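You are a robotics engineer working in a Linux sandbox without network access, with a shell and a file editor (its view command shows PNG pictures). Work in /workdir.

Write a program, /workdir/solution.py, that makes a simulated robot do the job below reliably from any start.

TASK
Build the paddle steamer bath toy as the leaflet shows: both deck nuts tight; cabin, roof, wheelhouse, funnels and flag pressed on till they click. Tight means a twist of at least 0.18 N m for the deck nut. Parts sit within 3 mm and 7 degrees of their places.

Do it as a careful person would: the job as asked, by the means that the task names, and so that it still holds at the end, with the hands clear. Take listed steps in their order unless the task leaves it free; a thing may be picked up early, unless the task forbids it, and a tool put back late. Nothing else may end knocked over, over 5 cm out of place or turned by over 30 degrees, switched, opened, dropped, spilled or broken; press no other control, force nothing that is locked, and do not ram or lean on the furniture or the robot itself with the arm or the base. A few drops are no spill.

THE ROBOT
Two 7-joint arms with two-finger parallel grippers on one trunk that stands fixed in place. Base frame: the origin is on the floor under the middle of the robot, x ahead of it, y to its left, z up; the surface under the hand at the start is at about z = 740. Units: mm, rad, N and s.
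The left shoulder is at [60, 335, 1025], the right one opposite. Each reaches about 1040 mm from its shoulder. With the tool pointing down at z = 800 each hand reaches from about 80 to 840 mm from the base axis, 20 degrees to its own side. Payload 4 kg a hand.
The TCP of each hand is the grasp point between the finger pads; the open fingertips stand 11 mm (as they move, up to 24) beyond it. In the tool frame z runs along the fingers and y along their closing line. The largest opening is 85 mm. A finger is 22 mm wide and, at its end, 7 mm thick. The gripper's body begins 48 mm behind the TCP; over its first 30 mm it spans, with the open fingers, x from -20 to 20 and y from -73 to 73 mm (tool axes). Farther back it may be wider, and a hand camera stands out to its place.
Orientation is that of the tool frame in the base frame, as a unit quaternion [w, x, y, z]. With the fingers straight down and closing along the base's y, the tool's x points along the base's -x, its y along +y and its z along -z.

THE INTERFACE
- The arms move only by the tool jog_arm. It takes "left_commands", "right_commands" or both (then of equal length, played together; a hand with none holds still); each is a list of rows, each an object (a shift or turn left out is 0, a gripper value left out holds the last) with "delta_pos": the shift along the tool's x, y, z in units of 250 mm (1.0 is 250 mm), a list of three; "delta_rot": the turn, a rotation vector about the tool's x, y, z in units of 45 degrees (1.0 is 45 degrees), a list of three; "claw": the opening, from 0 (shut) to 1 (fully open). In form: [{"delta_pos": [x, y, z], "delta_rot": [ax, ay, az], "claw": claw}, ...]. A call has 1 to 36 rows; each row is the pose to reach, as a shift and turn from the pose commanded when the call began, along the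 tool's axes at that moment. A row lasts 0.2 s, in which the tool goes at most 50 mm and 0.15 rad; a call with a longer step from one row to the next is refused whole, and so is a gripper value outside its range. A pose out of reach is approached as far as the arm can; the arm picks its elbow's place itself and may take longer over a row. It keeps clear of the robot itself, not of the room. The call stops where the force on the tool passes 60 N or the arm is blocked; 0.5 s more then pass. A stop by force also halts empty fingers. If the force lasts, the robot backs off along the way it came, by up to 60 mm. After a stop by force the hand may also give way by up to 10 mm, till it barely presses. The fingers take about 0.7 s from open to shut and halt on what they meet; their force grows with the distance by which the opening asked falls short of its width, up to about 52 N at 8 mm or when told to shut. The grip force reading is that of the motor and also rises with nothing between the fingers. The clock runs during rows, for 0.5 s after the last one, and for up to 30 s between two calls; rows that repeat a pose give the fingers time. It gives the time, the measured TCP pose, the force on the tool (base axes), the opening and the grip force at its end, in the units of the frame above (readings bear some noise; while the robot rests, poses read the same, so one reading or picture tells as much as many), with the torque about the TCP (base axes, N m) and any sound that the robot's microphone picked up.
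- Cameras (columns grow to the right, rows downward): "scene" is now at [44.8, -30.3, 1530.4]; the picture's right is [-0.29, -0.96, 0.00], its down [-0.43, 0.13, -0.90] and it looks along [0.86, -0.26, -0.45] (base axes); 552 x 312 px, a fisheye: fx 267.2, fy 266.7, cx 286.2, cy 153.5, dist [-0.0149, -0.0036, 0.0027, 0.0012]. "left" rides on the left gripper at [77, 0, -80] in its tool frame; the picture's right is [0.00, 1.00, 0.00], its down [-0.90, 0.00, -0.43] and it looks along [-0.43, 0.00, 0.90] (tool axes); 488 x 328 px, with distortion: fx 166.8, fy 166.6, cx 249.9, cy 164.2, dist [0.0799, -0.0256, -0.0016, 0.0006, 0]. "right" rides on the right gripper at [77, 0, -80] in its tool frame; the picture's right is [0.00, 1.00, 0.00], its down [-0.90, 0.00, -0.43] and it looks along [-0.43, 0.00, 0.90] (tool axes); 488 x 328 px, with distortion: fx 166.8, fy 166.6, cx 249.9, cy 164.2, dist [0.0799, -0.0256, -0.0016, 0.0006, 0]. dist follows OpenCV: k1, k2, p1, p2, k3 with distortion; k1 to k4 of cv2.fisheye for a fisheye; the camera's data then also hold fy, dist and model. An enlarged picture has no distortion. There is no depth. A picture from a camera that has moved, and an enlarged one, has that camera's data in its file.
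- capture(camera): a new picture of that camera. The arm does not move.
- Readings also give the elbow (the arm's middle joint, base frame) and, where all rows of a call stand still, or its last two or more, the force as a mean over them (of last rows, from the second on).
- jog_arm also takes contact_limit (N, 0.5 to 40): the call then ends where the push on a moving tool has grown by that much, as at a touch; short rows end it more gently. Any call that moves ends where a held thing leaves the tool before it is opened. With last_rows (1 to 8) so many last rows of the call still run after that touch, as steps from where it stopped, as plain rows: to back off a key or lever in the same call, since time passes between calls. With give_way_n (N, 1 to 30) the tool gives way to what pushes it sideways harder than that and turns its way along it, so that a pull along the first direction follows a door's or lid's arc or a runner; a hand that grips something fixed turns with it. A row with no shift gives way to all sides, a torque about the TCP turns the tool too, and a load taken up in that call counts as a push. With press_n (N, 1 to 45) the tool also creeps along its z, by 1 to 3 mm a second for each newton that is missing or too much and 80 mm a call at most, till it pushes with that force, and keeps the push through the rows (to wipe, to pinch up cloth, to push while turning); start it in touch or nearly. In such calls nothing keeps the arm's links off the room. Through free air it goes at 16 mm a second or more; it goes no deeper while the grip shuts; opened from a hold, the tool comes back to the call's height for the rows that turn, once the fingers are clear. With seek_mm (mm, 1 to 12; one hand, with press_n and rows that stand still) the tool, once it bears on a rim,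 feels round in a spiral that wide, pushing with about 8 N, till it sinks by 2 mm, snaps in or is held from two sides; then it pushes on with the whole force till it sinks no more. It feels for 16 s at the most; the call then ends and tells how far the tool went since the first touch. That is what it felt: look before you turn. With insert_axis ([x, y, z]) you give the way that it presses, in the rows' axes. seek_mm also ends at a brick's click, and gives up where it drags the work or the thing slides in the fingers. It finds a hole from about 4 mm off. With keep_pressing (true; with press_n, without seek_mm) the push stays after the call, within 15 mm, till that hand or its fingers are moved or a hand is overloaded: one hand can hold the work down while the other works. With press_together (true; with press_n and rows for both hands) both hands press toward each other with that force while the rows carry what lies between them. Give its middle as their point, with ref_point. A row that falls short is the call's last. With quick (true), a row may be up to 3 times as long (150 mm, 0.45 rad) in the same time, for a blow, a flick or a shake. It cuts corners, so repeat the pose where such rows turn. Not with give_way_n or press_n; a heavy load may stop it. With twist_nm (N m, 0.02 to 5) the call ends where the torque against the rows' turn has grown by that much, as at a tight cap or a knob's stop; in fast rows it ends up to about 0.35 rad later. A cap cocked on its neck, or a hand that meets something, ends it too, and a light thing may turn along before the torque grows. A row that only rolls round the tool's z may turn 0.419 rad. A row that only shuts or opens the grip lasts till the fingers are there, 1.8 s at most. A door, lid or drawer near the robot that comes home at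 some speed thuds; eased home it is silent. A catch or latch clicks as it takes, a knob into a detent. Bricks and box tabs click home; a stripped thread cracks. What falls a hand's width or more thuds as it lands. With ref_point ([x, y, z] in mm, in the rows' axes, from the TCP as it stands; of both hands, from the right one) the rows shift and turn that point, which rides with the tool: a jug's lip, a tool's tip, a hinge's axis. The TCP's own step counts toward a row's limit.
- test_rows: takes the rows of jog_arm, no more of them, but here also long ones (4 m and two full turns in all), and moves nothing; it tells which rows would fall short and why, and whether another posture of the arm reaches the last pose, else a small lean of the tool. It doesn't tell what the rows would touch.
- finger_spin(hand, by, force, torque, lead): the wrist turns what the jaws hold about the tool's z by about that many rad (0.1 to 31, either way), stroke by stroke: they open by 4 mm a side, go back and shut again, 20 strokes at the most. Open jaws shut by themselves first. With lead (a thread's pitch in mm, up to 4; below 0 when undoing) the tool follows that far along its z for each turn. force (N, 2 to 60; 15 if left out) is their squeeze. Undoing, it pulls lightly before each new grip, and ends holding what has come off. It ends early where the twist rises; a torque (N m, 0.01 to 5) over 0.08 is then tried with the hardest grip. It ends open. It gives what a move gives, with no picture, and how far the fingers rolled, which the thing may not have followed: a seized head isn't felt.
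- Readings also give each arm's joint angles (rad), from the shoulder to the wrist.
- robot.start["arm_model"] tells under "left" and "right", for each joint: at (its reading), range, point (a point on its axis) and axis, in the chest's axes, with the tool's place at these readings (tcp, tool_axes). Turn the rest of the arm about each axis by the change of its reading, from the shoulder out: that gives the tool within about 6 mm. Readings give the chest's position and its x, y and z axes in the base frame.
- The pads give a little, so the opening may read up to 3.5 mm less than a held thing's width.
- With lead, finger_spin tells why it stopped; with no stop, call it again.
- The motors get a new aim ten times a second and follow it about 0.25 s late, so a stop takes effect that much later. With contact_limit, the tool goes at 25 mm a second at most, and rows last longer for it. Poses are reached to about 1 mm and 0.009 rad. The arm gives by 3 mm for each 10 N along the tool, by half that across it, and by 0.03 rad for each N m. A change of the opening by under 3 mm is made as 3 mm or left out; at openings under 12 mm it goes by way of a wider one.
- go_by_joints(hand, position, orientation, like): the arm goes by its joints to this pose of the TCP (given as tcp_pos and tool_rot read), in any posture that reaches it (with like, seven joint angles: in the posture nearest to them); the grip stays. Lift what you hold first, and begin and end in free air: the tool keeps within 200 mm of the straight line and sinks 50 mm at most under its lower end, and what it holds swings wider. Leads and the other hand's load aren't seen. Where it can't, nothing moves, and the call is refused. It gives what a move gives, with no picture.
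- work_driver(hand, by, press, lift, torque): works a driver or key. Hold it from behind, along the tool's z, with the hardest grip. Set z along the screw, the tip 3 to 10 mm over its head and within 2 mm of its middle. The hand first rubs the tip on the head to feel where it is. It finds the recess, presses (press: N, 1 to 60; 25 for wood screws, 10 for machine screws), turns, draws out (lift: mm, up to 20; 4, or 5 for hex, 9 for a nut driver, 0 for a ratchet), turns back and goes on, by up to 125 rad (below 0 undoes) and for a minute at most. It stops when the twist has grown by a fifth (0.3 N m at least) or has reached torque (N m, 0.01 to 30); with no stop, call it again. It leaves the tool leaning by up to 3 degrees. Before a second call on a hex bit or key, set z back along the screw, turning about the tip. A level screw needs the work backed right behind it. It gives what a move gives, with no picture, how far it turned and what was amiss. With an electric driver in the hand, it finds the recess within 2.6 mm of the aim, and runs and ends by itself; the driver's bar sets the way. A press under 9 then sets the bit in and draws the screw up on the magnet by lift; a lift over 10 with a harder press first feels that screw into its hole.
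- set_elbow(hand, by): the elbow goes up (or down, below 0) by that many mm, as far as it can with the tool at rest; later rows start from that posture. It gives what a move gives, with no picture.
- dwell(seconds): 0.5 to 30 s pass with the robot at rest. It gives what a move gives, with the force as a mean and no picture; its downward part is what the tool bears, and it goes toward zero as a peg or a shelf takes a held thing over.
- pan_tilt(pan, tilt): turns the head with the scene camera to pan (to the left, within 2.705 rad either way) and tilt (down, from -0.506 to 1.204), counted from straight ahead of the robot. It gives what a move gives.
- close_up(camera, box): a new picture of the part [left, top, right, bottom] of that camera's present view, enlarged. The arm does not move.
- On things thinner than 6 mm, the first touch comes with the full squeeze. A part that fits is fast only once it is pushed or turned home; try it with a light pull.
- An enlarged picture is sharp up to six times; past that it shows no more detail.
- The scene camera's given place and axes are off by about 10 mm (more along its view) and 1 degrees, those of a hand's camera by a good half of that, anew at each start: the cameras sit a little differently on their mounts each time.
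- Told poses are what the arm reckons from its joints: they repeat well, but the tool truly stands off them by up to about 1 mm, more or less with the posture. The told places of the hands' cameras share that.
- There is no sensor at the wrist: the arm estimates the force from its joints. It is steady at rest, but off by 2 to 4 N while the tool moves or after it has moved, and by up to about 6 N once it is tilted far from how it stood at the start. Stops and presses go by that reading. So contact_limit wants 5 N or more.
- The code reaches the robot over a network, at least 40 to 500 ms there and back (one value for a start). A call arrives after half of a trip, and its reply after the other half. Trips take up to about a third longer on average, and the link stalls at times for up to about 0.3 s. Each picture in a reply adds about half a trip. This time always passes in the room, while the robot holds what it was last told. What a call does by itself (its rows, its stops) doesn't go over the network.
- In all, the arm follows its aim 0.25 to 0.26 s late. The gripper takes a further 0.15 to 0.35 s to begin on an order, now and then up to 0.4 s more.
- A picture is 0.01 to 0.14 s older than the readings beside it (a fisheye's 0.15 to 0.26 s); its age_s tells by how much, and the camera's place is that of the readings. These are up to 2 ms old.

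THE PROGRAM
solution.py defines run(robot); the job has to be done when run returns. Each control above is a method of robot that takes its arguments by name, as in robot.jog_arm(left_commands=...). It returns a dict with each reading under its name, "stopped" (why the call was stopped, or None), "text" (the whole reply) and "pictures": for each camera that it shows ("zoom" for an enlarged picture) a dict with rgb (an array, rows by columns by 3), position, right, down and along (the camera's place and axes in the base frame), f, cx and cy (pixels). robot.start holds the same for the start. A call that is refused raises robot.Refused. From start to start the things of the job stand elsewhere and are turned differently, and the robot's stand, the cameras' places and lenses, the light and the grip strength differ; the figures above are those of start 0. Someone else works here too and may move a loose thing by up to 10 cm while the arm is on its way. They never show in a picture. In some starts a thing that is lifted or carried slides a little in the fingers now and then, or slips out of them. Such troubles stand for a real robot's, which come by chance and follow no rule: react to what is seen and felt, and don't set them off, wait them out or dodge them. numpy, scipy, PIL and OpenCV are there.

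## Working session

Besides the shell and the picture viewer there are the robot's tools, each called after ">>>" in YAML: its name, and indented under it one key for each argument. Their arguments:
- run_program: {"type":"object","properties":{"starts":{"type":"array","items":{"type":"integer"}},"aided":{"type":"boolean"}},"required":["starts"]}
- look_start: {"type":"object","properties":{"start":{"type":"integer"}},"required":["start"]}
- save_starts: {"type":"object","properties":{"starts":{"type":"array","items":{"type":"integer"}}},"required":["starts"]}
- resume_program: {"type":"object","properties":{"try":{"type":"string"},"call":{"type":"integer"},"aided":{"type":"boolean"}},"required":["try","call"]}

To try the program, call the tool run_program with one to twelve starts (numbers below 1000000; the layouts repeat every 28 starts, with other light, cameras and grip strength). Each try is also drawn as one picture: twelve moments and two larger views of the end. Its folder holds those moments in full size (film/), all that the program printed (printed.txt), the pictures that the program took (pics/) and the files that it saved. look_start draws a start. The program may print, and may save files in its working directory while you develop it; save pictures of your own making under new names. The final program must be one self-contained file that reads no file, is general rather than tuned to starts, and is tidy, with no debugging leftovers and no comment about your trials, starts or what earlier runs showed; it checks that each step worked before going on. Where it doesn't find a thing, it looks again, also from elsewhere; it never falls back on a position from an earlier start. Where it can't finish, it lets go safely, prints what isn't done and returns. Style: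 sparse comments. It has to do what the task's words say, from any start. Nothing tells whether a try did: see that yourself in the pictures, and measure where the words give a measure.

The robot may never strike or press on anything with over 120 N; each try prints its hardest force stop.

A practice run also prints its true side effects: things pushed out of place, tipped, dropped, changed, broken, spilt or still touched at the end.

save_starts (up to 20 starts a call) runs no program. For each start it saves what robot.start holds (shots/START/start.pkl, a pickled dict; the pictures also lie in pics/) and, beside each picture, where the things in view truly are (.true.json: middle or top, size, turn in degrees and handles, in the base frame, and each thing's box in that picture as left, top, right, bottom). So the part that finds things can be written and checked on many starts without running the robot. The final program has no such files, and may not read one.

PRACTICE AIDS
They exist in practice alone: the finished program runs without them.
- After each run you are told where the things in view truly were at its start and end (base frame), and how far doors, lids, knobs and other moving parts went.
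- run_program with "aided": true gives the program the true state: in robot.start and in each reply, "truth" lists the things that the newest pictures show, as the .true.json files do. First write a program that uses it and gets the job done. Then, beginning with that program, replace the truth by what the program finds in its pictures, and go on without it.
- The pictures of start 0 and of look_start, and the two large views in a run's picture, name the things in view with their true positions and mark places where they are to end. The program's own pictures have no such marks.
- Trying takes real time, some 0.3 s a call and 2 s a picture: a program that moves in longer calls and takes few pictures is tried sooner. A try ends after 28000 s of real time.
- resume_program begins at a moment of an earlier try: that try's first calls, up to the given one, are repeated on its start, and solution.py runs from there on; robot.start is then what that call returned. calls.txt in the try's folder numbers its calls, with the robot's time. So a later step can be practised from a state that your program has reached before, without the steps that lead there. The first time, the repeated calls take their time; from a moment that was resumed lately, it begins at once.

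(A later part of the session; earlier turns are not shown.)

```bash
cd /workdir && cat src/c_vision.py
```

```text
# ---------------------------------------------------------------- measuring in pictures

def colour_map(rgb, name):
    """How well each pixel (0 to 1) suits a paint."""
    r, g, b = np.moveaxis(rgb, -1, 0)
    top = np.maximum(np.maximum(r, g), b)
    scale = top + 20
    spread = (top - np.minimum(np.minimum(r, g), b)) / scale
    if name == "red":
        return ramp((r - np.maximum(g, b)) / scale, 0.10, 0.26) * ramp((g - b) / (np.abs(r - b) + 1), 0.45, 0.3)
    if name == "blue":
        return ramp((b - r) / scale, 0.12, 0.3) * ramp((b - g) / scale, 0.0, 0.08)
    if name == "yellow":
        return ramp((np.minimum(r, g) - b) / scale, 0.2, 0.34) * ramp((r - g) / scale, -0.05, 0.0)
    if name == "green":
        lead = g - np.maximum(r, b)
        return ramp(lead / np.sqrt(scale), 2.9, 4.0)
    if name == "tray":
        return ramp((g - r) / scale, 0.09, 0.17) * ramp((g - b) / scale, 0.0, 0.06)
    if name == "cream":
        warmth = ramp((r - b) / scale, 0.035, 0.075) * ramp((r - g) / scale, -0.015, 0.008) * ramp((r - g) / scale, 0.22, 0.14)
        return np.maximum(warmth * ramp(top, 70, 120), 0.65 * ramp(np.minimum(r, b), 220, 238))
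    if name == "white":
        tinge = (g - (r + b) / 2) / scale
        return (ramp(spread, 0.18, 0.08) * ramp(tinge, 0.045, 0.02) * ramp(top, 80, 140)
                + ramp(spread, 0.24, 0.16) * ramp(tinge, 0.13, 0.08) * ramp(top, 40, 80)) / 2
    if name == "grey":
        return ramp(spread, 0.2, 0.1) * ramp((g - (r + b) / 2) / scale, 0.06, 0.02) * ramp(top, 250, 170)
    return ramp(spread, 0.3, 0.15) * ramp(top, 130, 80)


class View:
    """An undistorted picture and the pose of its camera."""

    def __init__(self, picture, mount=np.eye(4), gains=1.0):
        axes = Rotation.from_matrix(np.c_[picture["right"], picture["down"], picture["along"]])
        self.told = twist(np.r_[picture["position"], axes.as_rotvec()])
        self.pose = self.told @ mount
        self.f = picture["f"]
        self.middle = np.array([picture["cx"], picture["cy"]])
        self.rgb = cv2.GaussianBlur(picture["rgb"].astype(np.float32) * np.float32(gains), (0, 0), 0.7)
        self.lab = cv2.cvtColor(np.minimum(self.rgb / 255, 1), cv2.COLOR_RGB2Lab)
        self.size = np.array(self.rgb.shape[1::-1])
        self.blockers = []
        self._maps = {}

    def colour(self, name):
        if name not in self._maps:
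            self._maps[name] = np.vstack([colour_map(band, name) for band in np.array_split(self.rgb, 8)], dtype=np.float32)
        return self._maps[name]

    def local(self, points):
        return (points - self.pose[:3, 3]) @ self.pose[:3, :3]

    def project(self, points):
        p = self.local(points)
        return p[..., :2] / np.maximum(p[..., 2:], 1.0) * self.f + self.middle

    def on_level(self, pixels, z):
        flat = (np.asarray(pixels, float) - self.middle) / self.f
        rays = flat @ self.pose[:3, :2].T + self.pose[:3, 2]
        return self.pose[:3, 3] + rays * (z - self.pose[2, 3]) / np.minimum(rays[..., 2:], -1e-3)

    def edges(self, model, pose, most=1500):
        """A model's edge samples: their indices, whether they are outlines, their points and their normals in the picture."""
        eye = apply(inv(pose), self.pose[:3, 3])
        i, outline = model.edges_seen(eye, most)
        across = np.cross(model.tangents[i], unit(eye - model.points[i]))
        outward = np.where(model.is_mark[i, None], model.n2[i], model.n1[i] + model.n2[i])
        across *= np.sign(np.sum(across * outward, 1, keepdims=True) + 1e-9)
        points = model.cores[i] + model.fillets[i] * unit(np.where(outline[:, None], across, outward))
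        normals = unit((across @ pose[:3, :3].T @ self.pose[:3, :3])[:, :2])
        keep = norm(across, axis=1) > 0.3
        return i[keep], outline[keep], points[keep], normals[keep]

    def covered(self, things):
        mask = np.zeros(self.rgb.shape[:2], np.uint8)
        for model, pose in [*self.blockers, *things]:
            for _, corners in model.solids:
                corners = apply(pose, corners)
                if self.local(corners)[:, 2].min() > 10:
                    cv2.fillConvexPoly(mask, cv2.convexHull(self.project(corners).round().astype(np.int32)), 1)
        return cv2.dilate(mask, np.ones((3, 3)))

    def shows(self, points, others=(), border=4):
        pixels = self.project(points)
        seen = ((pixels > border) & (pixels < self.size - 1 - border)).all(1)
        for model, pose in [*self.blockers, *others]:
            back = inv(pose)
            eye, p = apply(back, self.pose[:3, 3]), apply(back, points)
            near = seen & (norm(np.cross(model.centre - eye, unit(p - eye)), axis=1) < model.radius + 1)
            if near.any():
                seen[near] = ~model.hides(p[near], eye + 30 * unit(p[near] - eye), 0.6)
        return seen


def sample(image, pixels):
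    pixels = pixels.astype(np.float32)
    return cv2.remap(image, pixels[..., 0], pixels[..., 1], cv2.INTER_LINEAR, borderMode=cv2.BORDER_REPLICATE)


class Edges:
    """For each model edge that a view should show, the picture's edge within reach (mm) of it."""

    def __init__(self, view, model, pose, reach, others=()):
        self.view = view
        index, outline, points, normals = view.edges(model, pose)
        seen = view.shows(apply(pose, points), others)
        index, self.outline, self.points, self.normals = index[seen], outline[seen], points[seen], normals[seen]
        self.count, self.share = seen.sum(), seen.sum() / max(len(seen), 1)
        sight = unit(apply(inv(pose), view.pose[:3, 3]) - self.points)
        self.lengths = model.lengths[index] * norm(np.cross(sight, model.tangents[index]), axis=1)
        self.tolerance = 0.35 + 0.6 * model.fillets[index, 0] * ~self.outline
        if self.count:
            self.mm = np.median(view.local(apply(pose, self.points))[:, 2]) / view.f
            self._search(view.project(apply(pose, self.points)), model.colours[index], max(reach / self.mm, 2.0))

    def _search(self, pixels, colours, reach):
        step = max(1.0, reach / 24)
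        n = int(np.ceil(reach / step)) + 3
        offsets = np.arange(-n, n + 1) * step
        lines = pixels[:, None] + offsets[None, :, None] * self.normals[:, None]
        along = (self.normals[:, ::-1] * [1, -1])[:, None]
        lab = sum(sample(self.view.lab, lines + k * along) for k in (-1.5, 0, 1.5)) / 3
        paint = np.zeros(lines.shape[:2], np.float32)
        for name in set(colours):
            paint[colours == name] = sample(self.view.colour(name), lines[colours == name])
        slope = norm(lab[:, 2:] - lab[:, :-2], axis=2)
        before, here, after = slope[:, 1:-3], slope[:, 2:-2], slope[:, 3:-1]
        inside, outside = (paint[:, :-6] + paint[:, 1:-5]) / 2, (paint[:, 5:-1] + paint[:, 6:]) / 2
        suits = np.where(self.outline[:, None], 0.2 + 0.3 * inside + 0.5 * np.maximum(inside - outside, -0.2),
                         0.1 + 0.3 * np.minimum(inside, outside))
        strength = here ** 2 / (here ** 2 + 25) * (0.7 + 0.3 * ramp(here, 5, 40)) * suits * ((here >= before) & (here > after))
        offsets = offsets[3:-3]
        best = (np.arange(len(pixels)), np.argmax(strength * np.exp(-0.7 * (offsets / reach) ** 2), axis=1))
        fine = 0.5 * (after - before)[best] / np.maximum((2 * here - before - after)[best], 1e-6)
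        self.pixels = pixels + self.normals * (offsets[best[1]] + step * np.clip(fine, -0.5, 0.5))[:, None]
        self.weights, self.paint, self.contrast = strength[best], inside[best], (inside - outside)[best][self.outline]

    def errors(self, pose, swell):
        """Misfits in pixels, and how they grow as the points move."""
        p = self.view.local(apply(pose, self.points))
        flat = p[:, :2] / p[:, 2:]
        misfit = np.sum((flat * self.view.f + self.view.middle - self.pixels) * self.normals, 1)
        gradient = np.c_[self.normals, -np.sum(flat * self.normals, 1)] * self.view.f / p[:, 2:]
        return misfit + self.outline * swell, gradient @ self.view.pose[:3, :3].T


class Fit:
    """A pose fitted to views. slack: how far (mm, degrees) it may leave the guess, along and about the axes of pivot."""

    def __init__(self, model, guess, views, slack, reach=6.0, others=(), pivot=None):
        pivot = shift(*apply(guess, model.centre)) if pivot is None else pivot
        self.task = model, views, slack, reach, others, pivot
        start = inv(pivot) @ guess
        # The seventh unknown is how far glare has swollen the outline.
        slack = np.r_[slack[:3], np.radians(slack[3:]), 0.4]
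        change = np.zeros(7)
        self.pose, self.score, self.share, self.evidence, self.contrast = guess, 0.0, 0.0, 0.0, 0.0
        self.change = change  # DEV
        for span in np.r_[reach, np.geomspace(reach, 0.8, 2 + int(np.log2(reach)))]:
            found = [e for e in (Edges(v, model, self.pose, span, others) for v in views) if e.count]
            if not found:
                return
            for soft in (0.5, 0.3, 0.2, 0.15):
                normal, pull = np.diag(slack ** -2.0), change * slack ** -2.0
                for edges in found:
                    misfit, gradient = edges.errors(self.pose, change[6])
                    gradient = gradient @ pivot[:3, :3]
                    arms = apply(twist(change) @ start, edges.points) - change[:3]
                    jacobian = np.c_[gradient, np.cross(arms, gradient), edges.outline]
                    scale = max(soft * span / edges.mm, 0.6)
                    weights = edges.weights / (1 + (misfit / scale / 1.5) ** 2) ** 2 / scale ** 2 * min(1, 100 / edges.count)
                    normal += jacobian.T @ (jacobian * weights[:, None])
                    pull += jacobian.T @ (misfit * weights)
                change = change - np.linalg.solve(normal, pull)
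                self.pose = pivot @ twist(change) @ start
        agree = [(np.abs(e.errors(self.pose, change[6])[0]) < np.maximum(1.0, e.tolerance / e.mm)) * ramp(e.weights, 0.02, 0.12)
                 * (0.3 + 0.7 * e.paint) for e in found]
        self.share = max(e.share for e in found)
        lengths = np.concatenate([e.lengths for e in found])
        self.score = np.average(np.concatenate(agree), weights=lengths)
        self.evidence = (self.score - 0.35) * lengths.sum()
        self.contrast = np.concatenate([[0]] + [e.contrast for e in found]).mean()
        self.change = change * [1, 1, 1, 57.3, 57.3, 57.3, 1]  # DEV

    def improved(self, nudges, enough=0.8):
        """Starts afresh from nudged poses (in the pivot's axes) for as long as that fits clearly better."""
        model, views, slack, reach, others, pivot = self.task
        if self.score >= enough:
            return self
        best = max((Fit(model, pivot @ nudge @ inv(pivot) @ self.pose, views, slack, reach, others, pivot) for nudge in nudges),
                   key=lambda fit: fit.merit)
        return best.improved(nudges, enough) if best.merit > self.merit + 0.03 else self

    @property
    def merit(self):
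        return self.score * (0.6 + 0.4 * self.share) * ramp(self.share, 0, 0.15)


def stitch(pictures, f):
    """One picture from enlarged ones that a camera took without moving."""
    low = np.min([[-p["cx"] / p["f"], -p["cy"] / p["f"]] for p in pictures], 0)
    high = np.max([(np.array(p["rgb"].shape[1::-1]) - [p["cx"], p["cy"]]) / p["f"] for p in pictures], 0)
    size = tuple(((high - low) * f).astype(int))
    total = np.zeros((*size[::-1], 4), np.float32)
    for p in pictures:
        k = f / p["f"]
        rows, columns = (np.minimum(np.arange(n), np.arange(n)[::-1]) for n in p["rgb"].shape[:2])
        warp = np.c_[k * np.eye(2), -low * f - k * np.array([p["cx"], p["cy"]])]
        rgb = cv2.warpAffine(p["rgb"], warp, size, flags=cv2.INTER_CUBIC).astype(np.float32)
        weight = cv2.warpAffine(np.minimum.outer(rows, columns).astype(np.float32), warp, size)[..., None]
        both = (weight[..., 0] > 2) & (total[..., 3] > 2)
        if both.any():
            rgb *= np.median(total[both, :3] / total[both, 3:] / (rgb[both] + 0.5), 0)
        total += np.dstack([rgb * weight, weight])
    return dict(pictures[0], rgb=total[..., :3] / (total[..., 3:] + 1e-6), f=f, cx=-low[0] * f, cy=-low[1] * f)


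class Window:
    """A shrunk patch of a view, in which a model's edges are slid about to find where they match."""

    def __init__(self, view, hidden, pixel, shrink, slide, radius):
        self.view, self.pixel, self.shrink, self.slide = view, pixel, shrink, int(slide / shrink) + 1
        self.half = self.slide + int(1.5 * radius / shrink) + 3
        lab = self._cut(view.lab)
        self.slopes = [cv2.Sobel(lab, -1, 1, 0) / 4, cv2.Sobel(lab, -1, 0, 1) / 4]
        self.open = self._cut((hidden == 0).astype(np.float32))
        self.paints, self.responses = {}, {}

    def _cut(self, image):
        side = 2 * self.half + 1
        whole = int(round(side * self.shrink))
        patch = cv2.warpAffine(image, np.c_[np.eye(2), (whole - 1) / 2 - self.pixel], (whole, whole))
        return cv2.resize(patch, (side, side), interpolation=cv2.INTER_AREA)

    def response(self, colour, outline, sector):
        if colour not in self.paints:
            self.paints[colour] = self._cut(self.view.colour(colour))
        if (colour, outline, sector) not in self.responses:
            self.responses[colour, outline, sector] = self._response(self.paints[colour], outline, sector)
        return self.responses[colour, outline, sector]

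    def _response(self, paint, outline, sector):
        c, s = np.cos(sector * np.pi / 8), np.sin(sector * np.pi / 8)
        across = np.sum((c * self.slopes[0] + s * self.slopes[1]) ** 2, 2)
        total = np.sum(self.slopes[0] ** 2 + self.slopes[1] ** 2, 2)
        inside, outside = (np.roll(paint, (round(k * s), round(k * c)), (0, 1)) for k in (1.9, -1.9))
        suits = 0.1 + 0.4 * inside + 0.5 * np.maximum(inside - outside, -0.2) if outline else 0.4 * np.minimum(inside, outside)
        response = (across ** 2 / (total + 25) / (total + 0.1) * suits).astype(np.float32)
        response = 0.8 * cv2.dilate(response, np.ones((3, 3))) + 0.2 * response
        return np.dstack([response * self.open, (1 if outline else 0.4) * self.open])

    def match(self, model, pose):
        """The best score for the pose when it is slid about, and the pose there."""
        i, outline, points, normals = self.view.edges(model, pose, 120)
        pixels = self.view.project(apply(pose, points))
        side = 2 * self.slide + 1
        corners = np.clip(((pixels - self.pixel) / self.shrink).round().astype(int) + self.half - self.slide,
                          0, 2 * (self.half - self.slide))
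        sectors = np.round(np.arctan2(normals[:, 1], normals[:, 0]) * 8 / np.pi).astype(int) % 16
        sums = sum(self.response(colour, edge, sector)[v:v + side, u:u + side]
                   for colour, edge, sector, (u, v) in zip(model.colours[i], outline, sectors, corners))
        most = np.sum(np.where(outline, 1, 0.4))
        _, score, _, place = cv2.minMaxLoc(sums[..., 0] / np.maximum(0.7 * sums[..., 1] + 0.3 * most, 0.7 * most))
        centre = apply(pose, model.centre)
        moved = self.view.on_level(self.view.project(centre) + (np.array(place) - self.slide) * self.shrink, centre[2])
        return score, shift(*moved - centre) @ pose


def search(view, kind, region, floor, others=(), hints=()):
    """The best fit for a thing that rests with its middle in region (x0, x1, y0, y1), or None."""
    model = kind.model
    grain = np.clip(model.radius / 22, 0.9, 4.0)
    poses = kind.resting_poses(np.clip(np.degrees(3 * grain / model.radius), 4, 10))
    hidden = view.covered(others)
    height = floor(np.zeros(3)) + min(rest[2] @ np.r_[model.centre, 1] for rest in poses)
    raster = np.indices(view.size, np.int16).T
    painted = cv2.morphologyEx(((view.colour(kind.paint) > 0.7) & (hidden == 0)).astype(np.uint8), cv2.MORPH_OPEN, np.ones((2, 2)))
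    painted[painted > 0] = within(view.on_level(raster[painted > 0], height), region, model.radius)
    count, labels = cv2.connectedComponents(cv2.morphologyEx(painted, cv2.MORPH_CLOSE, np.ones((5, 5))))
    sizes = np.sort(np.ptp(model.solids[0][1], axis=0))
    matches = []
    for label in 1 + np.argsort(-np.bincount(labels.ravel())[1:])[:8]:
        pixels = raster[labels == label]
        mm = view.local(view.on_level(pixels.mean(0), height))[2] / view.f
        if len(pixels) * mm ** 2 < 0.15 * sizes[1] * sizes[2]:
            continue
        radius = model.radius / mm
        slide = np.minimum(np.abs(np.ptp(pixels, axis=0) / 2 - 0.6 * radius) + 0.6 * radius, 400)
        steps = np.ceil(slide / max(0.1 * view.f, 0.9 * radius)).astype(int)
        for cell in np.ndindex(*steps):
            pixel = (pixels.min(0) + pixels.max(0)) / 2 + slide * ((2 * np.array(cell) + 1) / steps - 1)
            window = Window(view, hidden, pixel, grain / mm, np.max(slide / steps), radius)
            for rest in poses:
                x, y, _ = view.on_level(pixel, floor(np.zeros(3)) + rest[2] @ np.r_[model.centre, 1])
                matches.append(window.match(model, shift(x, y, floor(np.array([x, y, 0]))) @ rest))
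    chosen = {True: [], False: []}
    for score, pose in sorted((m for m in matches if m[0] > 0.2), key=lambda m: -m[0]):
        centre, rivals = apply(pose, model.centre), chosen[bool(kind.rests_as_usual(pose))]
        if len(rivals) == 7 or not within(centre, region):
            continue
        new = all(norm(centre - apply(p, model.centre)) > 0.4 * model.radius or turn_between(kind.nearest(pose, p), p) > 25 for p in rivals)
        if new and all(other.clearance(at, apply(pose, model.cloud), 0) > -9 for other, at in others):
            rivals.append(pose)
    fits = [Fit(model, pose, [view], (10, 10, 1, 2, 2, 10), 2.5 * grain, others) for pose in [*hints, *chosen[True], *chosen[False]]]

    def belief(fit):
        pixels = view.project(apply(fit.pose, view.edges(model, fit.pose, 200)[2]))
        return fit.merit ** 2 * (1.5 - sample(hidden.astype(np.float32), pixels[None]).mean()) * (0.6 + fit.contrast)

    def sight(fit):
        return view.on_level(view.project(apply(fit.pose, model.centre)), height)

    def detail(fit):
        return fit.evidence * (1.25 if kind.rests_as_usual(fit.pose) else 1)

    if not fits:
        return None
    # Belief tells where the thing is. The pose there that explains most edges tells how it rests.
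    nudges = [shift(*offset) for offset in ring(3 * grain, 0, sides=6)]
    fits += [fit.improved(nudges) for fit in sorted(fits, key=belief)[-3:]]
    place = sight(max(fits, key=belief))
    return max((fit for fit in fits if norm(sight(fit) - place) < 0.6 * model.radius), key=detail)


def within(points, region, margin=0.0):
    x, y = points[..., 0], points[..., 1]
    return (x > region[0] - margin) & (x < region[1] + margin) & (y > region[2] - margin) & (y < region[3] + margin)
```

```bash
cd /workdir && cat src/d_robot.py src/e_plan.py
```

```text
# ---------------------------------------------------------------- the robot

HAND_CAMERA = shift(77, 0, -80) @ ry(-25.6) @ rz(90)
UPPER_ARM, FOREARM, HAND = 420.8, 314.4, 309.5
JOINT_LIMITS = np.array([3.054, 2.199, 3.054, 2.53, 3.054, 2.042, 3.054])
WIDE_OPEN = 85


class Setback(Exception):
    """Something didn't work out. Looking again and retrying may help."""


class Link:
    """The robot and its latest readings."""

    def __init__(self, robot):
        self.robot, self.state, self.clicked = robot, dict(robot.start), False

    def __call__(self, control, **arguments):
        try:
            reply = getattr(self.robot, control)(**arguments)
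        except self.robot.Refused as refusal:
            raise Setback(f"{control} was refused: {refusal}") from refusal
        self.state.update(reply)
        self.clicked |= bool(re.search("heard:.*(snap|click)", reply["text"]))
        return reply


class Camera:
    def __init__(self, link, name):
        self.link, self.name, self.lens = link, name, link.state["pictures"][name]
        self.mount, self.gains = np.eye(4), np.ones(3)

    def picture(self, middle, half):
        size = np.array(self.lens["rgb"].shape[1::-1])
        middle = np.clip(middle, half + 0.5, size - half - 0.5)
        return self.link("close_up", camera=self.name, box=np.r_[middle - half, middle + half].tolist())["pictures"]["zoom"]

    def view(self, picture):
        return View(picture, self.mount, self.gains)

    def balance(self, view, points, tint):
        """Sets the colour gains from points that mostly have that tint."""
        colours = sample(view.rgb, view.project(points)[None])[0][view.shows(points)]
        if len(colours) > 20:
            seen = np.median(colours / (colours.mean(1, keepdims=True) + 1e-3), 0)
            self.gains = self.gains * tint / np.clip(seen, 0.8, 1.25)


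def spins(axis, angles):
    i, j = (axis + 1) % 3, (axis + 2) % 3
    matrices = np.zeros((*angles.shape, 3, 3))
    matrices[..., axis, axis] = 1
    matrices[..., i, i] = matrices[..., j, j] = np.cos(angles)
    matrices[..., j, i], matrices[..., i, j] = np.sin(angles), -np.sin(angles)
    return matrices


class Arm:
    def __init__(self, link, name):
        self.link, self.name, self.side = link, name, 1 if name == "left" else -1
        self.shoulder = np.array([60, 330 * self.side, 1025])
        self.parking = shift(250, 520 * self.side, 1000) @ rz(30 * self.side) @ rx(180)
        self.camera = Camera(link, name)
        self.part = self.hold = self.way_back = self.other = None
        self.steadying = False

    def read(self, name):
        return np.array(self.link.state[f"{self.name}_{name}"], float)

    @property
    def tool(self):
        return twist(np.r_[self.read("tcp_pos"), Rotation.from_quat(np.roll(self.read("tool_rot"), -1)).as_rotvec()])

    @property
    def opening(self):
        return float(self.read("opening"))

    @property
    def shape(self):
        return gripper(int(np.clip(self.opening, 0, WIDE_OPEN)))

    def postures(self, tools):
        """For each tool pose: how awkward it is (inf when out of reach), and the best joint angles."""
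        wrist = tools[:, :3, 3] - HAND * tools[:, :3, 2] - self.shoulder
        span = np.clip(norm(wrist, axis=1, keepdims=True), 200, 734)
        ahead = unit(wrist)
        up = unit([0, 0, 1] - ahead * ahead[:, 2:])
        along = (UPPER_ARM ** 2 - FOREARM ** 2 + span ** 2) / (2 * span)
        swivel = np.radians(np.arange(-20, 71, 15))[:, None, None]
        elbow = ahead * along + np.sqrt(UPPER_ARM ** 2 - along ** 2) * (
            up * np.cos(swivel) + np.cross(up, ahead) * self.side * np.sin(swivel))
        q1, q2 = np.arctan2(elbow[..., 1], elbow[..., 0]), np.arccos(elbow[..., 2] / UPPER_ARM)
        frame = spins(2, q1) @ spins(1, q2)
        forearm = ((ahead * span - elbow)[..., None, :] @ frame)[..., 0, :]
        q3, q4 = np.arctan2(forearm[..., 1], forearm[..., 0]), np.arccos(forearm[..., 2] / FOREARM)
        rest = np.swapaxes(frame @ spins(2, q3) @ spins(1, q4), -1, -2) @ (tools[:, :3, :3] * [-1, -1, 1])
        q5, q6 = np.arctan2(rest[..., 1, 2], rest[..., 0, 2]), np.arccos(np.clip(rest[..., 2, 2], -1, 1))
        q7 = np.arctan2(rest[..., 2, 1], -rest[..., 2, 0])
        joints = np.stack([-self.side * q1, q2, self.side * q3, q4, self.side * q5, q6, self.side * q7], -1)
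        room = JOINT_LIMITS - np.abs(joints)
        cost = (0.7 * (swivel[..., 0] - 0.2) ** 2 + 5 * np.sum(np.maximum(0.6 - room, 0) ** 2, -1) + 0.1 * q5 ** 2
                + 1.5 * ramp(q4, 0.6, 0.2) ** 2 + 1.5 * ramp(q6, 0.5, 0.1))
        cost[(room.min(-1) < 0.12) | (q4 < 0.2)] = np.inf
        return cost.min(0), joints[cost.argmin(0), np.arange(len(tools))]

    def within_reach(self, tool):
        wrist = tool[:3, 3] - HAND * tool[:3, 2] - self.shoulder
        excess = max(0, norm(wrist[:2]) - np.sqrt(max(731.7 ** 2 - wrist[2] ** 2, 0)))
        return shift(*-excess * unit(wrist[:2])) @ tool

    def drawn_back(self, tool):
        """Pointing down with much the same spin, high up and at an easy distance."""
        facing = heading(tool[:3, 3] - HAND * tool[:3, 2] - self.shoulder)
        return shift(*self.shoulder) @ rz(facing) @ shift(450) @ rz(np.clip(self._chart(tool)[6] - facing, -150, 150)) @ rx(180)

    def _chart(self, tool):
        """Place, lean and spin. The spin jumps only where the last joint can't pass."""
        swing = unit(np.cross([0, 0, -1], tool[:3, 2])) * np.radians(180 - lean(tool))
        facing = heading(tool[:3, 3] - HAND * tool[:3, 2] - self.shoulder)
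        spin = heading(twist(np.r_[0, 0, 0, -swing])[:3, :3] @ tool[:3, 0])
        return np.r_[tool[:3, 3], swing, facing + wrap(spin - facing)]

    def spin_to(self, tool):
        return self._chart(tool)[6] - self._chart(self.tool)[6]

    def path(self, *stops, pace=45.0):
        """Rows through the stops, easing into and out of each."""
        poses = []
        for start, end in zip(stops, stops[1:]):
            a, b = self._chart(start), self._chart(end)
            if alike(start, end, 120, 12):
                b[6] = a[6] + wrap(b[6] - a[6])
            count = int(1.6 * max(norm(b[:3] - a[:3]) / pace, (norm(b[3:6] - a[3:6]) + np.radians(abs(b[6] - a[6]))) / 0.148)) + 1
            for share in (1 - np.cos(np.arange(1, count + 1) * np.pi / count)) / 2:
                c = a + (b - a) * share
                poses.append(twist(c) @ rz(c[6]) @ rx(180))
        return poses

    def _rows(self, origin, poses, opening=None):
        claw = {} if opening is None else {"claw": float(np.clip(opening / WIDE_OPEN, 0, 1))}
        changes = [untwist(inv(origin) @ pose) for pose in poses]
        for before, change in zip(changes, changes[1:]):
            if norm((change - before)[3:]) > np.pi:
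                change[3:] -= 2 * np.pi * unit(change[3:])
        return {f"{self.name}_commands": [
            {"delta_pos": (c[:3] / 250).tolist(), "delta_rot": (c[3:] * 4 / np.pi).tolist(), **claw} for c in changes]}

    def can_follow(self, poses):
        poses = poses[::-(1 + len(poses) // 36)][::-1]
        return "fall short" not in self.link("test_rows", **self._rows(self.tool, poses))["text"]

    def jog(self, poses, opening=None, **options):
        """Moves through the poses and tells why it stopped early, if it did."""
        origin = self.tool
        for i in range(0, len(poses), 36):
            stopped = self.link("jog_arm", **self._rows(origin, poses[i:i + 36], opening), **options)["stopped"]
            if stopped:
                return stopped
            origin = poses[i:i + 36][-1]
        return None

    def glide(self, *stops, pace=45.0):
        stopped = self.jog(self.path(self.tool, *stops, pace=pace) + [stops[-1]] * 2)
        if stopped or norm(self.read("wrist_force")) > 13:
            raise Setback(f"the {self.name} arm {stopped or 'has met something'}")

    def rise(self, by):
        self.ease_off()
        self.glide(shift(z=by) @ self.tool, pace=20)

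    def feel(self, way, force):
        """Moves along way till it meets that much force, and tells how far it got."""
        start, count = self.tool, int(min(norm(way) / 2.5, 33)) + 1
        self.jog([shift(*np.multiply(way, min(i, count) / count)) @ start for i in range(1, count + 2)], contact_limit=force)
        return (self.tool - start)[:3, 3] @ unit(np.array(way, float))

    def _pressing_way(self):
        """Down, and a little towards the shoulder, since the arm gives outwards under load."""
        return unit(np.r_[0.2 * unit((self.shoulder - self.tool[:3, 3])[:2]), -1])

    def press(self, force, **options):
        way = [0, 0, -1] if "seek_mm" in options else self._pressing_way()
        self.jog([self.tool] * 10, press_n=force, insert_axis=(way @ self.tool[:3, :3]).tolist(), **options)

    def deepen(self, force):
        """Changes the push by about that much."""
        self.jog([shift(*0.65 * force * share * self._pressing_way()) @ self.tool for share in (0.3, 0.7, 1, 1)])

    def ease_off(self):
        for _ in range(3):
            if self.read("wrist_force")[2] > 7:
                self.deepen(-self.read("wrist_force")[2])

    def grip(self, opening):
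        self.jog([self.tool] * 2, opening)
        return self.opening

    def swing_to(self, tool):
        self.link("go_by_joints", hand=self.name, position=tool[:3, 3].tolist(), like=self.postures(tool[None])[1][0].tolist(),
                  orientation=np.roll(Rotation.from_matrix(tool[:3, :3]).as_quat(), 1).tolist())

    def look(self, points, margin=8.0):
        """A view that frames the points."""
        lens = self.camera.lens
        local = apply(inv(self.tool @ HAND_CAMERA @ self.camera.mount), points)
        local = np.vstack([local + [s * margin, s * margin, 0] for s in (1, -1)])
        flat = np.clip(local[:, :2] / np.maximum(local[:, 2:], 1), [-1.35, -0.95], [1.35, 0.95])
        matrix = np.array([[lens["f"], 0, lens["cx"]], [0, lens["fy"], lens["cy"]], [0, 0, 1]])
        pixels = cv2.projectPoints(level(flat, 1), np.zeros(3), np.zeros(3), matrix, np.array(lens["dist"], float))[0][:, 0]
        size = np.array(lens["rgb"].shape[1::-1])
        half = size / 2 * np.clip(np.max(np.ptp(pixels, axis=0) / size), 1 / 6, 0.99)
        view = self.camera.view(self.camera.picture((pixels.min(0) + pixels.max(0)) / 2, half))
        view.tool = view.told @ inv(HAND_CAMERA)
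        view.blockers = [(self.shape, view.tool), (self.other.shape, self.other.tool)]
        return view


# ---------------------------------------------------------------- what lies where, and how to move it

HOVER, BERTH_GAP = 50, 12
FOOTPRINT = Model([(None, p) for p in (np.vstack([level(PLAN, 0), level(PLAN, 60)]), box(1, 59, -69, 69, 0, 60),
                                       box(135, 180, -12, 12, 0, 60))], spacing=9)


class Part:
    def __init__(self, kind):
        self.kind, self.pose, self.failed_grasps = kind, None, []
        # Once the part is on the boat: where it belongs, and whether it has clicked or is tight.
        self.seat, self.fast = None, False

    @property
    def centre(self):
        return apply(self.pose, self.kind.model.centre)

    @property
    def corners(self):
        return apply(self.pose, self.kind.model.corners)


class Bench:
    def __init__(self):
        self.top, self.area = 740.0, np.array([480.0, 1080, -680, 680])
        self.leaflet, self.boat = Part(LEAFLET), Part(HULL)
        self.trays = [Part(GREEN_TRAY), Part(GREY_TRAY)]
        self.loose = [Part(step.kind) for step in sorted(STEPS, key=lambda step: -step.kind.model.radius)]
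        self.built = [(HULL, np.eye(4))]

    def floor(self, point):
        inside = any(within(apply(inv(t.pose), point), (-143, 143, -118, 118)) for t in self.trays if t.pose is not None)
        return self.top + TRAY_FLOOR * inside

    def things(self, *without):
        return [(p.kind.obstacle, p.pose) for p in [self.leaflet, self.boat, *self.trays, *self.loose]
                if p.pose is not None and p not in without]

    def cloud(self, *without):
        return np.vstack([apply(pose, model.cloud) for model, pose in self.things(*without)] + [np.zeros((1, 3))])

    def move_boat(self, pose):
        change, self.boat.pose = pose @ inv(self.boat.pose), pose
        for part in self.loose:
            if part.seat is not None:
                part.pose, part.seat = change @ part.pose, change @ part.seat

    def attach(self, part, place):
        self.loose.remove(part)
        self.built.insert(0 if part.kind is DECK else len(self.built), (part.kind, place))
        # Parts with play say nothing about where the boat is.
        solids = [(None if kind in (AXLE, BALLAST) else colour, apply(at, p)) for kind, at in self.built for colour, p in kind.model.solids]
        marks = [(colour, apply(at, p)) for kind, at in self.built for colour, p in kind.model.marks]
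        self.boat.kind = Kind("boat", Model(solids, marks, 3, np.concatenate([kind.model.rounding for kind, _ in self.built])))

    def place_of(self, kind):
        return next(place for built, place in self.built if built is kind)

    def berths(self, left, right):
        """Places for the hull where each arm can work on its end, each with its cost."""
        scenery = KDTree(self.cloud(self.boat, *self.loose)[:, :2])
        middle = self.area[2:].mean()
        berths = []
        for x, y, yaw in itertools.product(range(65, 190, 15), range(-130, 131, 10), range(-150, -74, 15)):
            pose = shift(self.area[0] + x, middle + y, self.boat.pose[2, 3]) @ rz(yaw)
            outline = apply(pose, FOOTPRINT.cloud)[:, :2]
            spots = apply(pose, [(x, 0, 0) for x in (MAST_X, *STUDS, 15)])
            far_left, far_right = (norm((spots - arm.shoulder)[:, :2], axis=1) for arm in (left, right))
            if outline[:, 0].min() < self.area[0] - 5 or max(*far_left[:2], far_right[2], min(far_left[3], far_right[3])) > 685:
                continue
            gap = scenery.query(outline, distance_upper_bound=30)[0].min()
            if gap > 10:
                gaps = np.array([*self.gaps(pose).values(), 60])
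                berths.append((pose, ramp(far_right, 640, 780) @ [1, 1, 2, 2] + ramp(far_left[3], 640, 780) + ((yaw + 120) / 45) ** 2
                               + ramp(gap, 25, 10) + 3 * ramp(gaps.min(), 55, 10) + 3 * np.sum(gaps < BERTH_GAP)
                               + 1.5 * ramp(spots[:, 0].min() - self.area[0], 100, 40)))
        if not berths:
            raise Setback("there is no room for the hull")
        return sorted(berths, key=lambda berth: berth[1])[:60]

    def gaps(self, berth):
        return {p: FOOTPRINT.clearance(berth, apply(p.pose, p.kind.model.cloud[::5]), 60) for p in self.loose if p.pose is not None}

    def in_the_way(self, berth):
        return [part for part, gap in self.gaps(berth).items() if gap < BERTH_GAP]

    def free_spots(self, part, arms, berth):
        """A few roomy places off the berth to put a part down, each with its cost."""
        places = grid(np.arange(self.area[0] + 60, 760, 10), range(-450, 451, 10), [0])
        cloud = np.vstack([self.cloud(part), apply(berth, FOOTPRINT.cloud)])
        room = KDTree(cloud[:, :2]).query(places[:, :2])[0] - part.kind.model.radius
        elbow_room = KDTree(cloud[cloud[:, 2] > self.top + 25, :2]).query(places[:, :2])[0]
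        cost = np.where(room > 5, 2 * ramp(room, 30, 5) + 1.5 * ramp(elbow_room, 130, 30) + ramp(places[:, 0] - self.area[0], 120, 60), np.inf)
        far = [norm((places - arm.shoulder)[:, :2], axis=1) for arm in arms]
        spots = []
        for reach in (np.maximum(*far), far[1], far[1], far[0]):
            best = np.argmin(cost + 3 * ramp(reach, 600, 850))
            if np.isfinite(cost[best]):
                spots.append((shift(*places[best, :2], self.floor(places[best])), cost[best]))
                cost[norm(places - places[best], axis=1) < 70] = np.inf
        return spots


Move = collections.namedtuple("Move", "cost arm grasp target opening release final")


class Planner:
    """Chooses the arm, the grasp and the target for moving one part."""

    def __init__(self, bench, arms, part, most_slant=93, keep_off=(), more_grasps=()):
        self.bench, self.arms, self.part, self.kind, self.most_slant = bench, arms, part, part.kind, most_slant
        self.cloud = np.vstack([bench.cloud(part), *keep_off])
        self.grasps = [*self.kind.grasps, *more_grasps]
        self.tools, self.widths, self.costs, self.finals = map(np.array, zip(*self.grasps))
        self.rooms, self.encloses = {}, functools.cache(self._encloses)

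    def effort(self, arm, tools, widths, floor):
        """Cost of tool poses as far as the arm and the surface go."""
        cost = np.full(len(tools), np.inf)
        fine = np.zeros(len(tools), bool)
        for width in set(widths):
            corners = gripper(width + 6).corners
            heights = tools[widths == width, 2, :3] @ corners.T - np.where(corners[:, 2] < -30, 6, 0.1)
            fine[widths == width] = heights.min(1) + (tools[:, 2, 3] - floor)[widths == width] > 0
        fine &= (tools[:, 2, 2] < -np.cos(np.radians(self.most_slant))) & (np.abs(tools[:, 2, 1]) < 0.5)
        if fine.any():
            tools, again = np.unique(tools[fine].round(4) + 0.0, axis=0, return_inverse=True)
            strain = np.maximum(arm.postures(tools)[0], arm.postures(shift(z=HOVER) @ tools)[0])
            slant = 1.2 * np.arccos(-tools[:, 2, 2]) + 1.5 * np.maximum(-tools[:, 2, 0], 0) + 4 * np.abs(tools[:, 2, 1])
            cost[fine] = (strain + slant)[again.ravel()]
        return cost

    def room(self, tool, width):
        """Cost of having things close by the fingers, and the opening that suits."""
        key = (width, *tool.round(3).ravel())
        if key not in self.rooms:
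            shut = gripper(width + 1).clearance(tool, self.cloud, 5)
            free, opening = 0, width
            for gap in (7, 4.5, 2.5, 1.5):
                if shut > 0.5 and free < min(gap, 4):
                    wider = min(width + 2 * gap, WIDE_OPEN)
                    free, opening = max((free, opening), (gripper(wider).clearance(tool, self.cloud, min(gap, 5)), wider))
            self.rooms[key] = (4 * ramp(free, 5, 0.5) ** 2 if free > 0.5 else np.inf), opening
        return self.rooms[key]

    def _encloses(self, index):
        return gripper(self.widths[index] + 4).clearance(self.tools[index], self.kind.model.cloud, 1) > 0.6

    def options(self, source, targets, final):
        """Rows of (least cost, arm, grasp, target, turn), cheapest first."""
        poses, extras = map(np.array, zip(*targets))
        model = self.kind.model
        floors = np.array([min(self.bench.floor(apply(pose, model.centre)), apply(pose, model.corners)[:, 2].min()) for pose in [*poses, source]])
        rows = [np.zeros((0, 5))]
        for a, arm in enumerate(self.arms):
            picks = source @ self.tools
            cost = self.effort(arm, picks, self.widths, floors[-1]) + np.where(self.finals | (not final), self.costs, np.inf)
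            for known, extra in [(arm.tool, -0.4)] + [(tool, 3) for tool in self.part.failed_grasps]:
                cost += extra * ((np.sum(picks[:, :3, :3] * known[:3, :3], (1, 2)) > 2.97) & (norm((picks - known)[:, :2, 3], axis=1) < 15))
            usable = (g for g in np.argsort(cost)
                      if np.isfinite(cost[g]) and self.encloses(g) and np.isfinite(self.room(picks[g], self.widths[g])[0]))
            usable = np.fromiter(itertools.islice(usable, 100), int)
            g, t, k = (i.ravel() for i in np.meshgrid(usable, range(len(poses)), range(len(self.kind.turns))))
            total = cost[g] + extras[t] + self.effort(arm, poses[t] @ self.kind.turns[k] @ self.tools[g], self.widths[g], floors[t])
            rows.append(np.c_[total, np.full(len(g), a), g, t, k][np.isfinite(total)])
        rows = np.vstack(rows)
        return rows[np.argsort(rows[:, 0])]

    def best(self, source, targets, final=True, onward=lambda index: 0, limit=np.inf):
        move = None
        for least, *indices in self.options(source, targets, final) if targets else ():
            if least >= limit:
                break
            a, g, t, k = map(int, indices)
            grasp, target = self.grasps[g], targets[t][0] @ self.kind.turns[k]
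            tight, opening = self.room(source @ grasp.tool, grasp.width)
            if least + tight < limit and least + tight + onward(t) < limit:
                cramped, release = self.room(target @ grasp.tool, grasp.width)
                if least + tight + cramped + onward(t) < limit:
                    limit = least + tight + cramped + onward(t)
                    move = Move(limit, self.arms[a], grasp, target, opening, release, final)
        return move

    def straight_to(self, target):
        return self.best(self.part.pose, [(target, 0)])

    def off(self, berth, onward=lambda pose: 0, limit=np.inf):
        """The best move to a free spot off the berth, if any. onward: the cost of going on from a pose."""
        bench, part = self.bench, self.part
        as_it_lies = shift(*-part.centre[:2], -part.corners[:, 2].min()) @ part.pose
        rests = [(rest, 3) for rest in self.kind.resting_poses(45) if self.kind.steady(rest)]
        rests += [(shift(z=2) @ turn @ as_it_lies, 6) for turn in ROUND[::3]]
        stages = [(spot @ rest, cost + extra) for spot, cost in bench.free_spots(part, self.arms, berth) for rest, extra in rests]
        planner = Planner(bench, self.arms, part, more_grasps=improvised_grasps(self.kind.model, part.pose, bench.floor(part.centre)))
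        return planner.best(part.pose, stages, False, functools.cache(lambda index: onward(stages[index][0])), limit)

    def towards(self, targets):
        """The move to one of the targets, or to a stop on the way that allows a better grasp."""
        direct = self.best(self.part.pose, targets)
        if direct and direct.cost < 8 or self.kind is HULL:
            return direct

        def onward(pose):
            move = self.best(pose, targets)
            return move.cost if move else 20 + lean(pose @ inv(targets[0][0])) / 10

        return self.off(self.bench.boat.pose, onward, direct.cost if direct else np.inf) or direct
```

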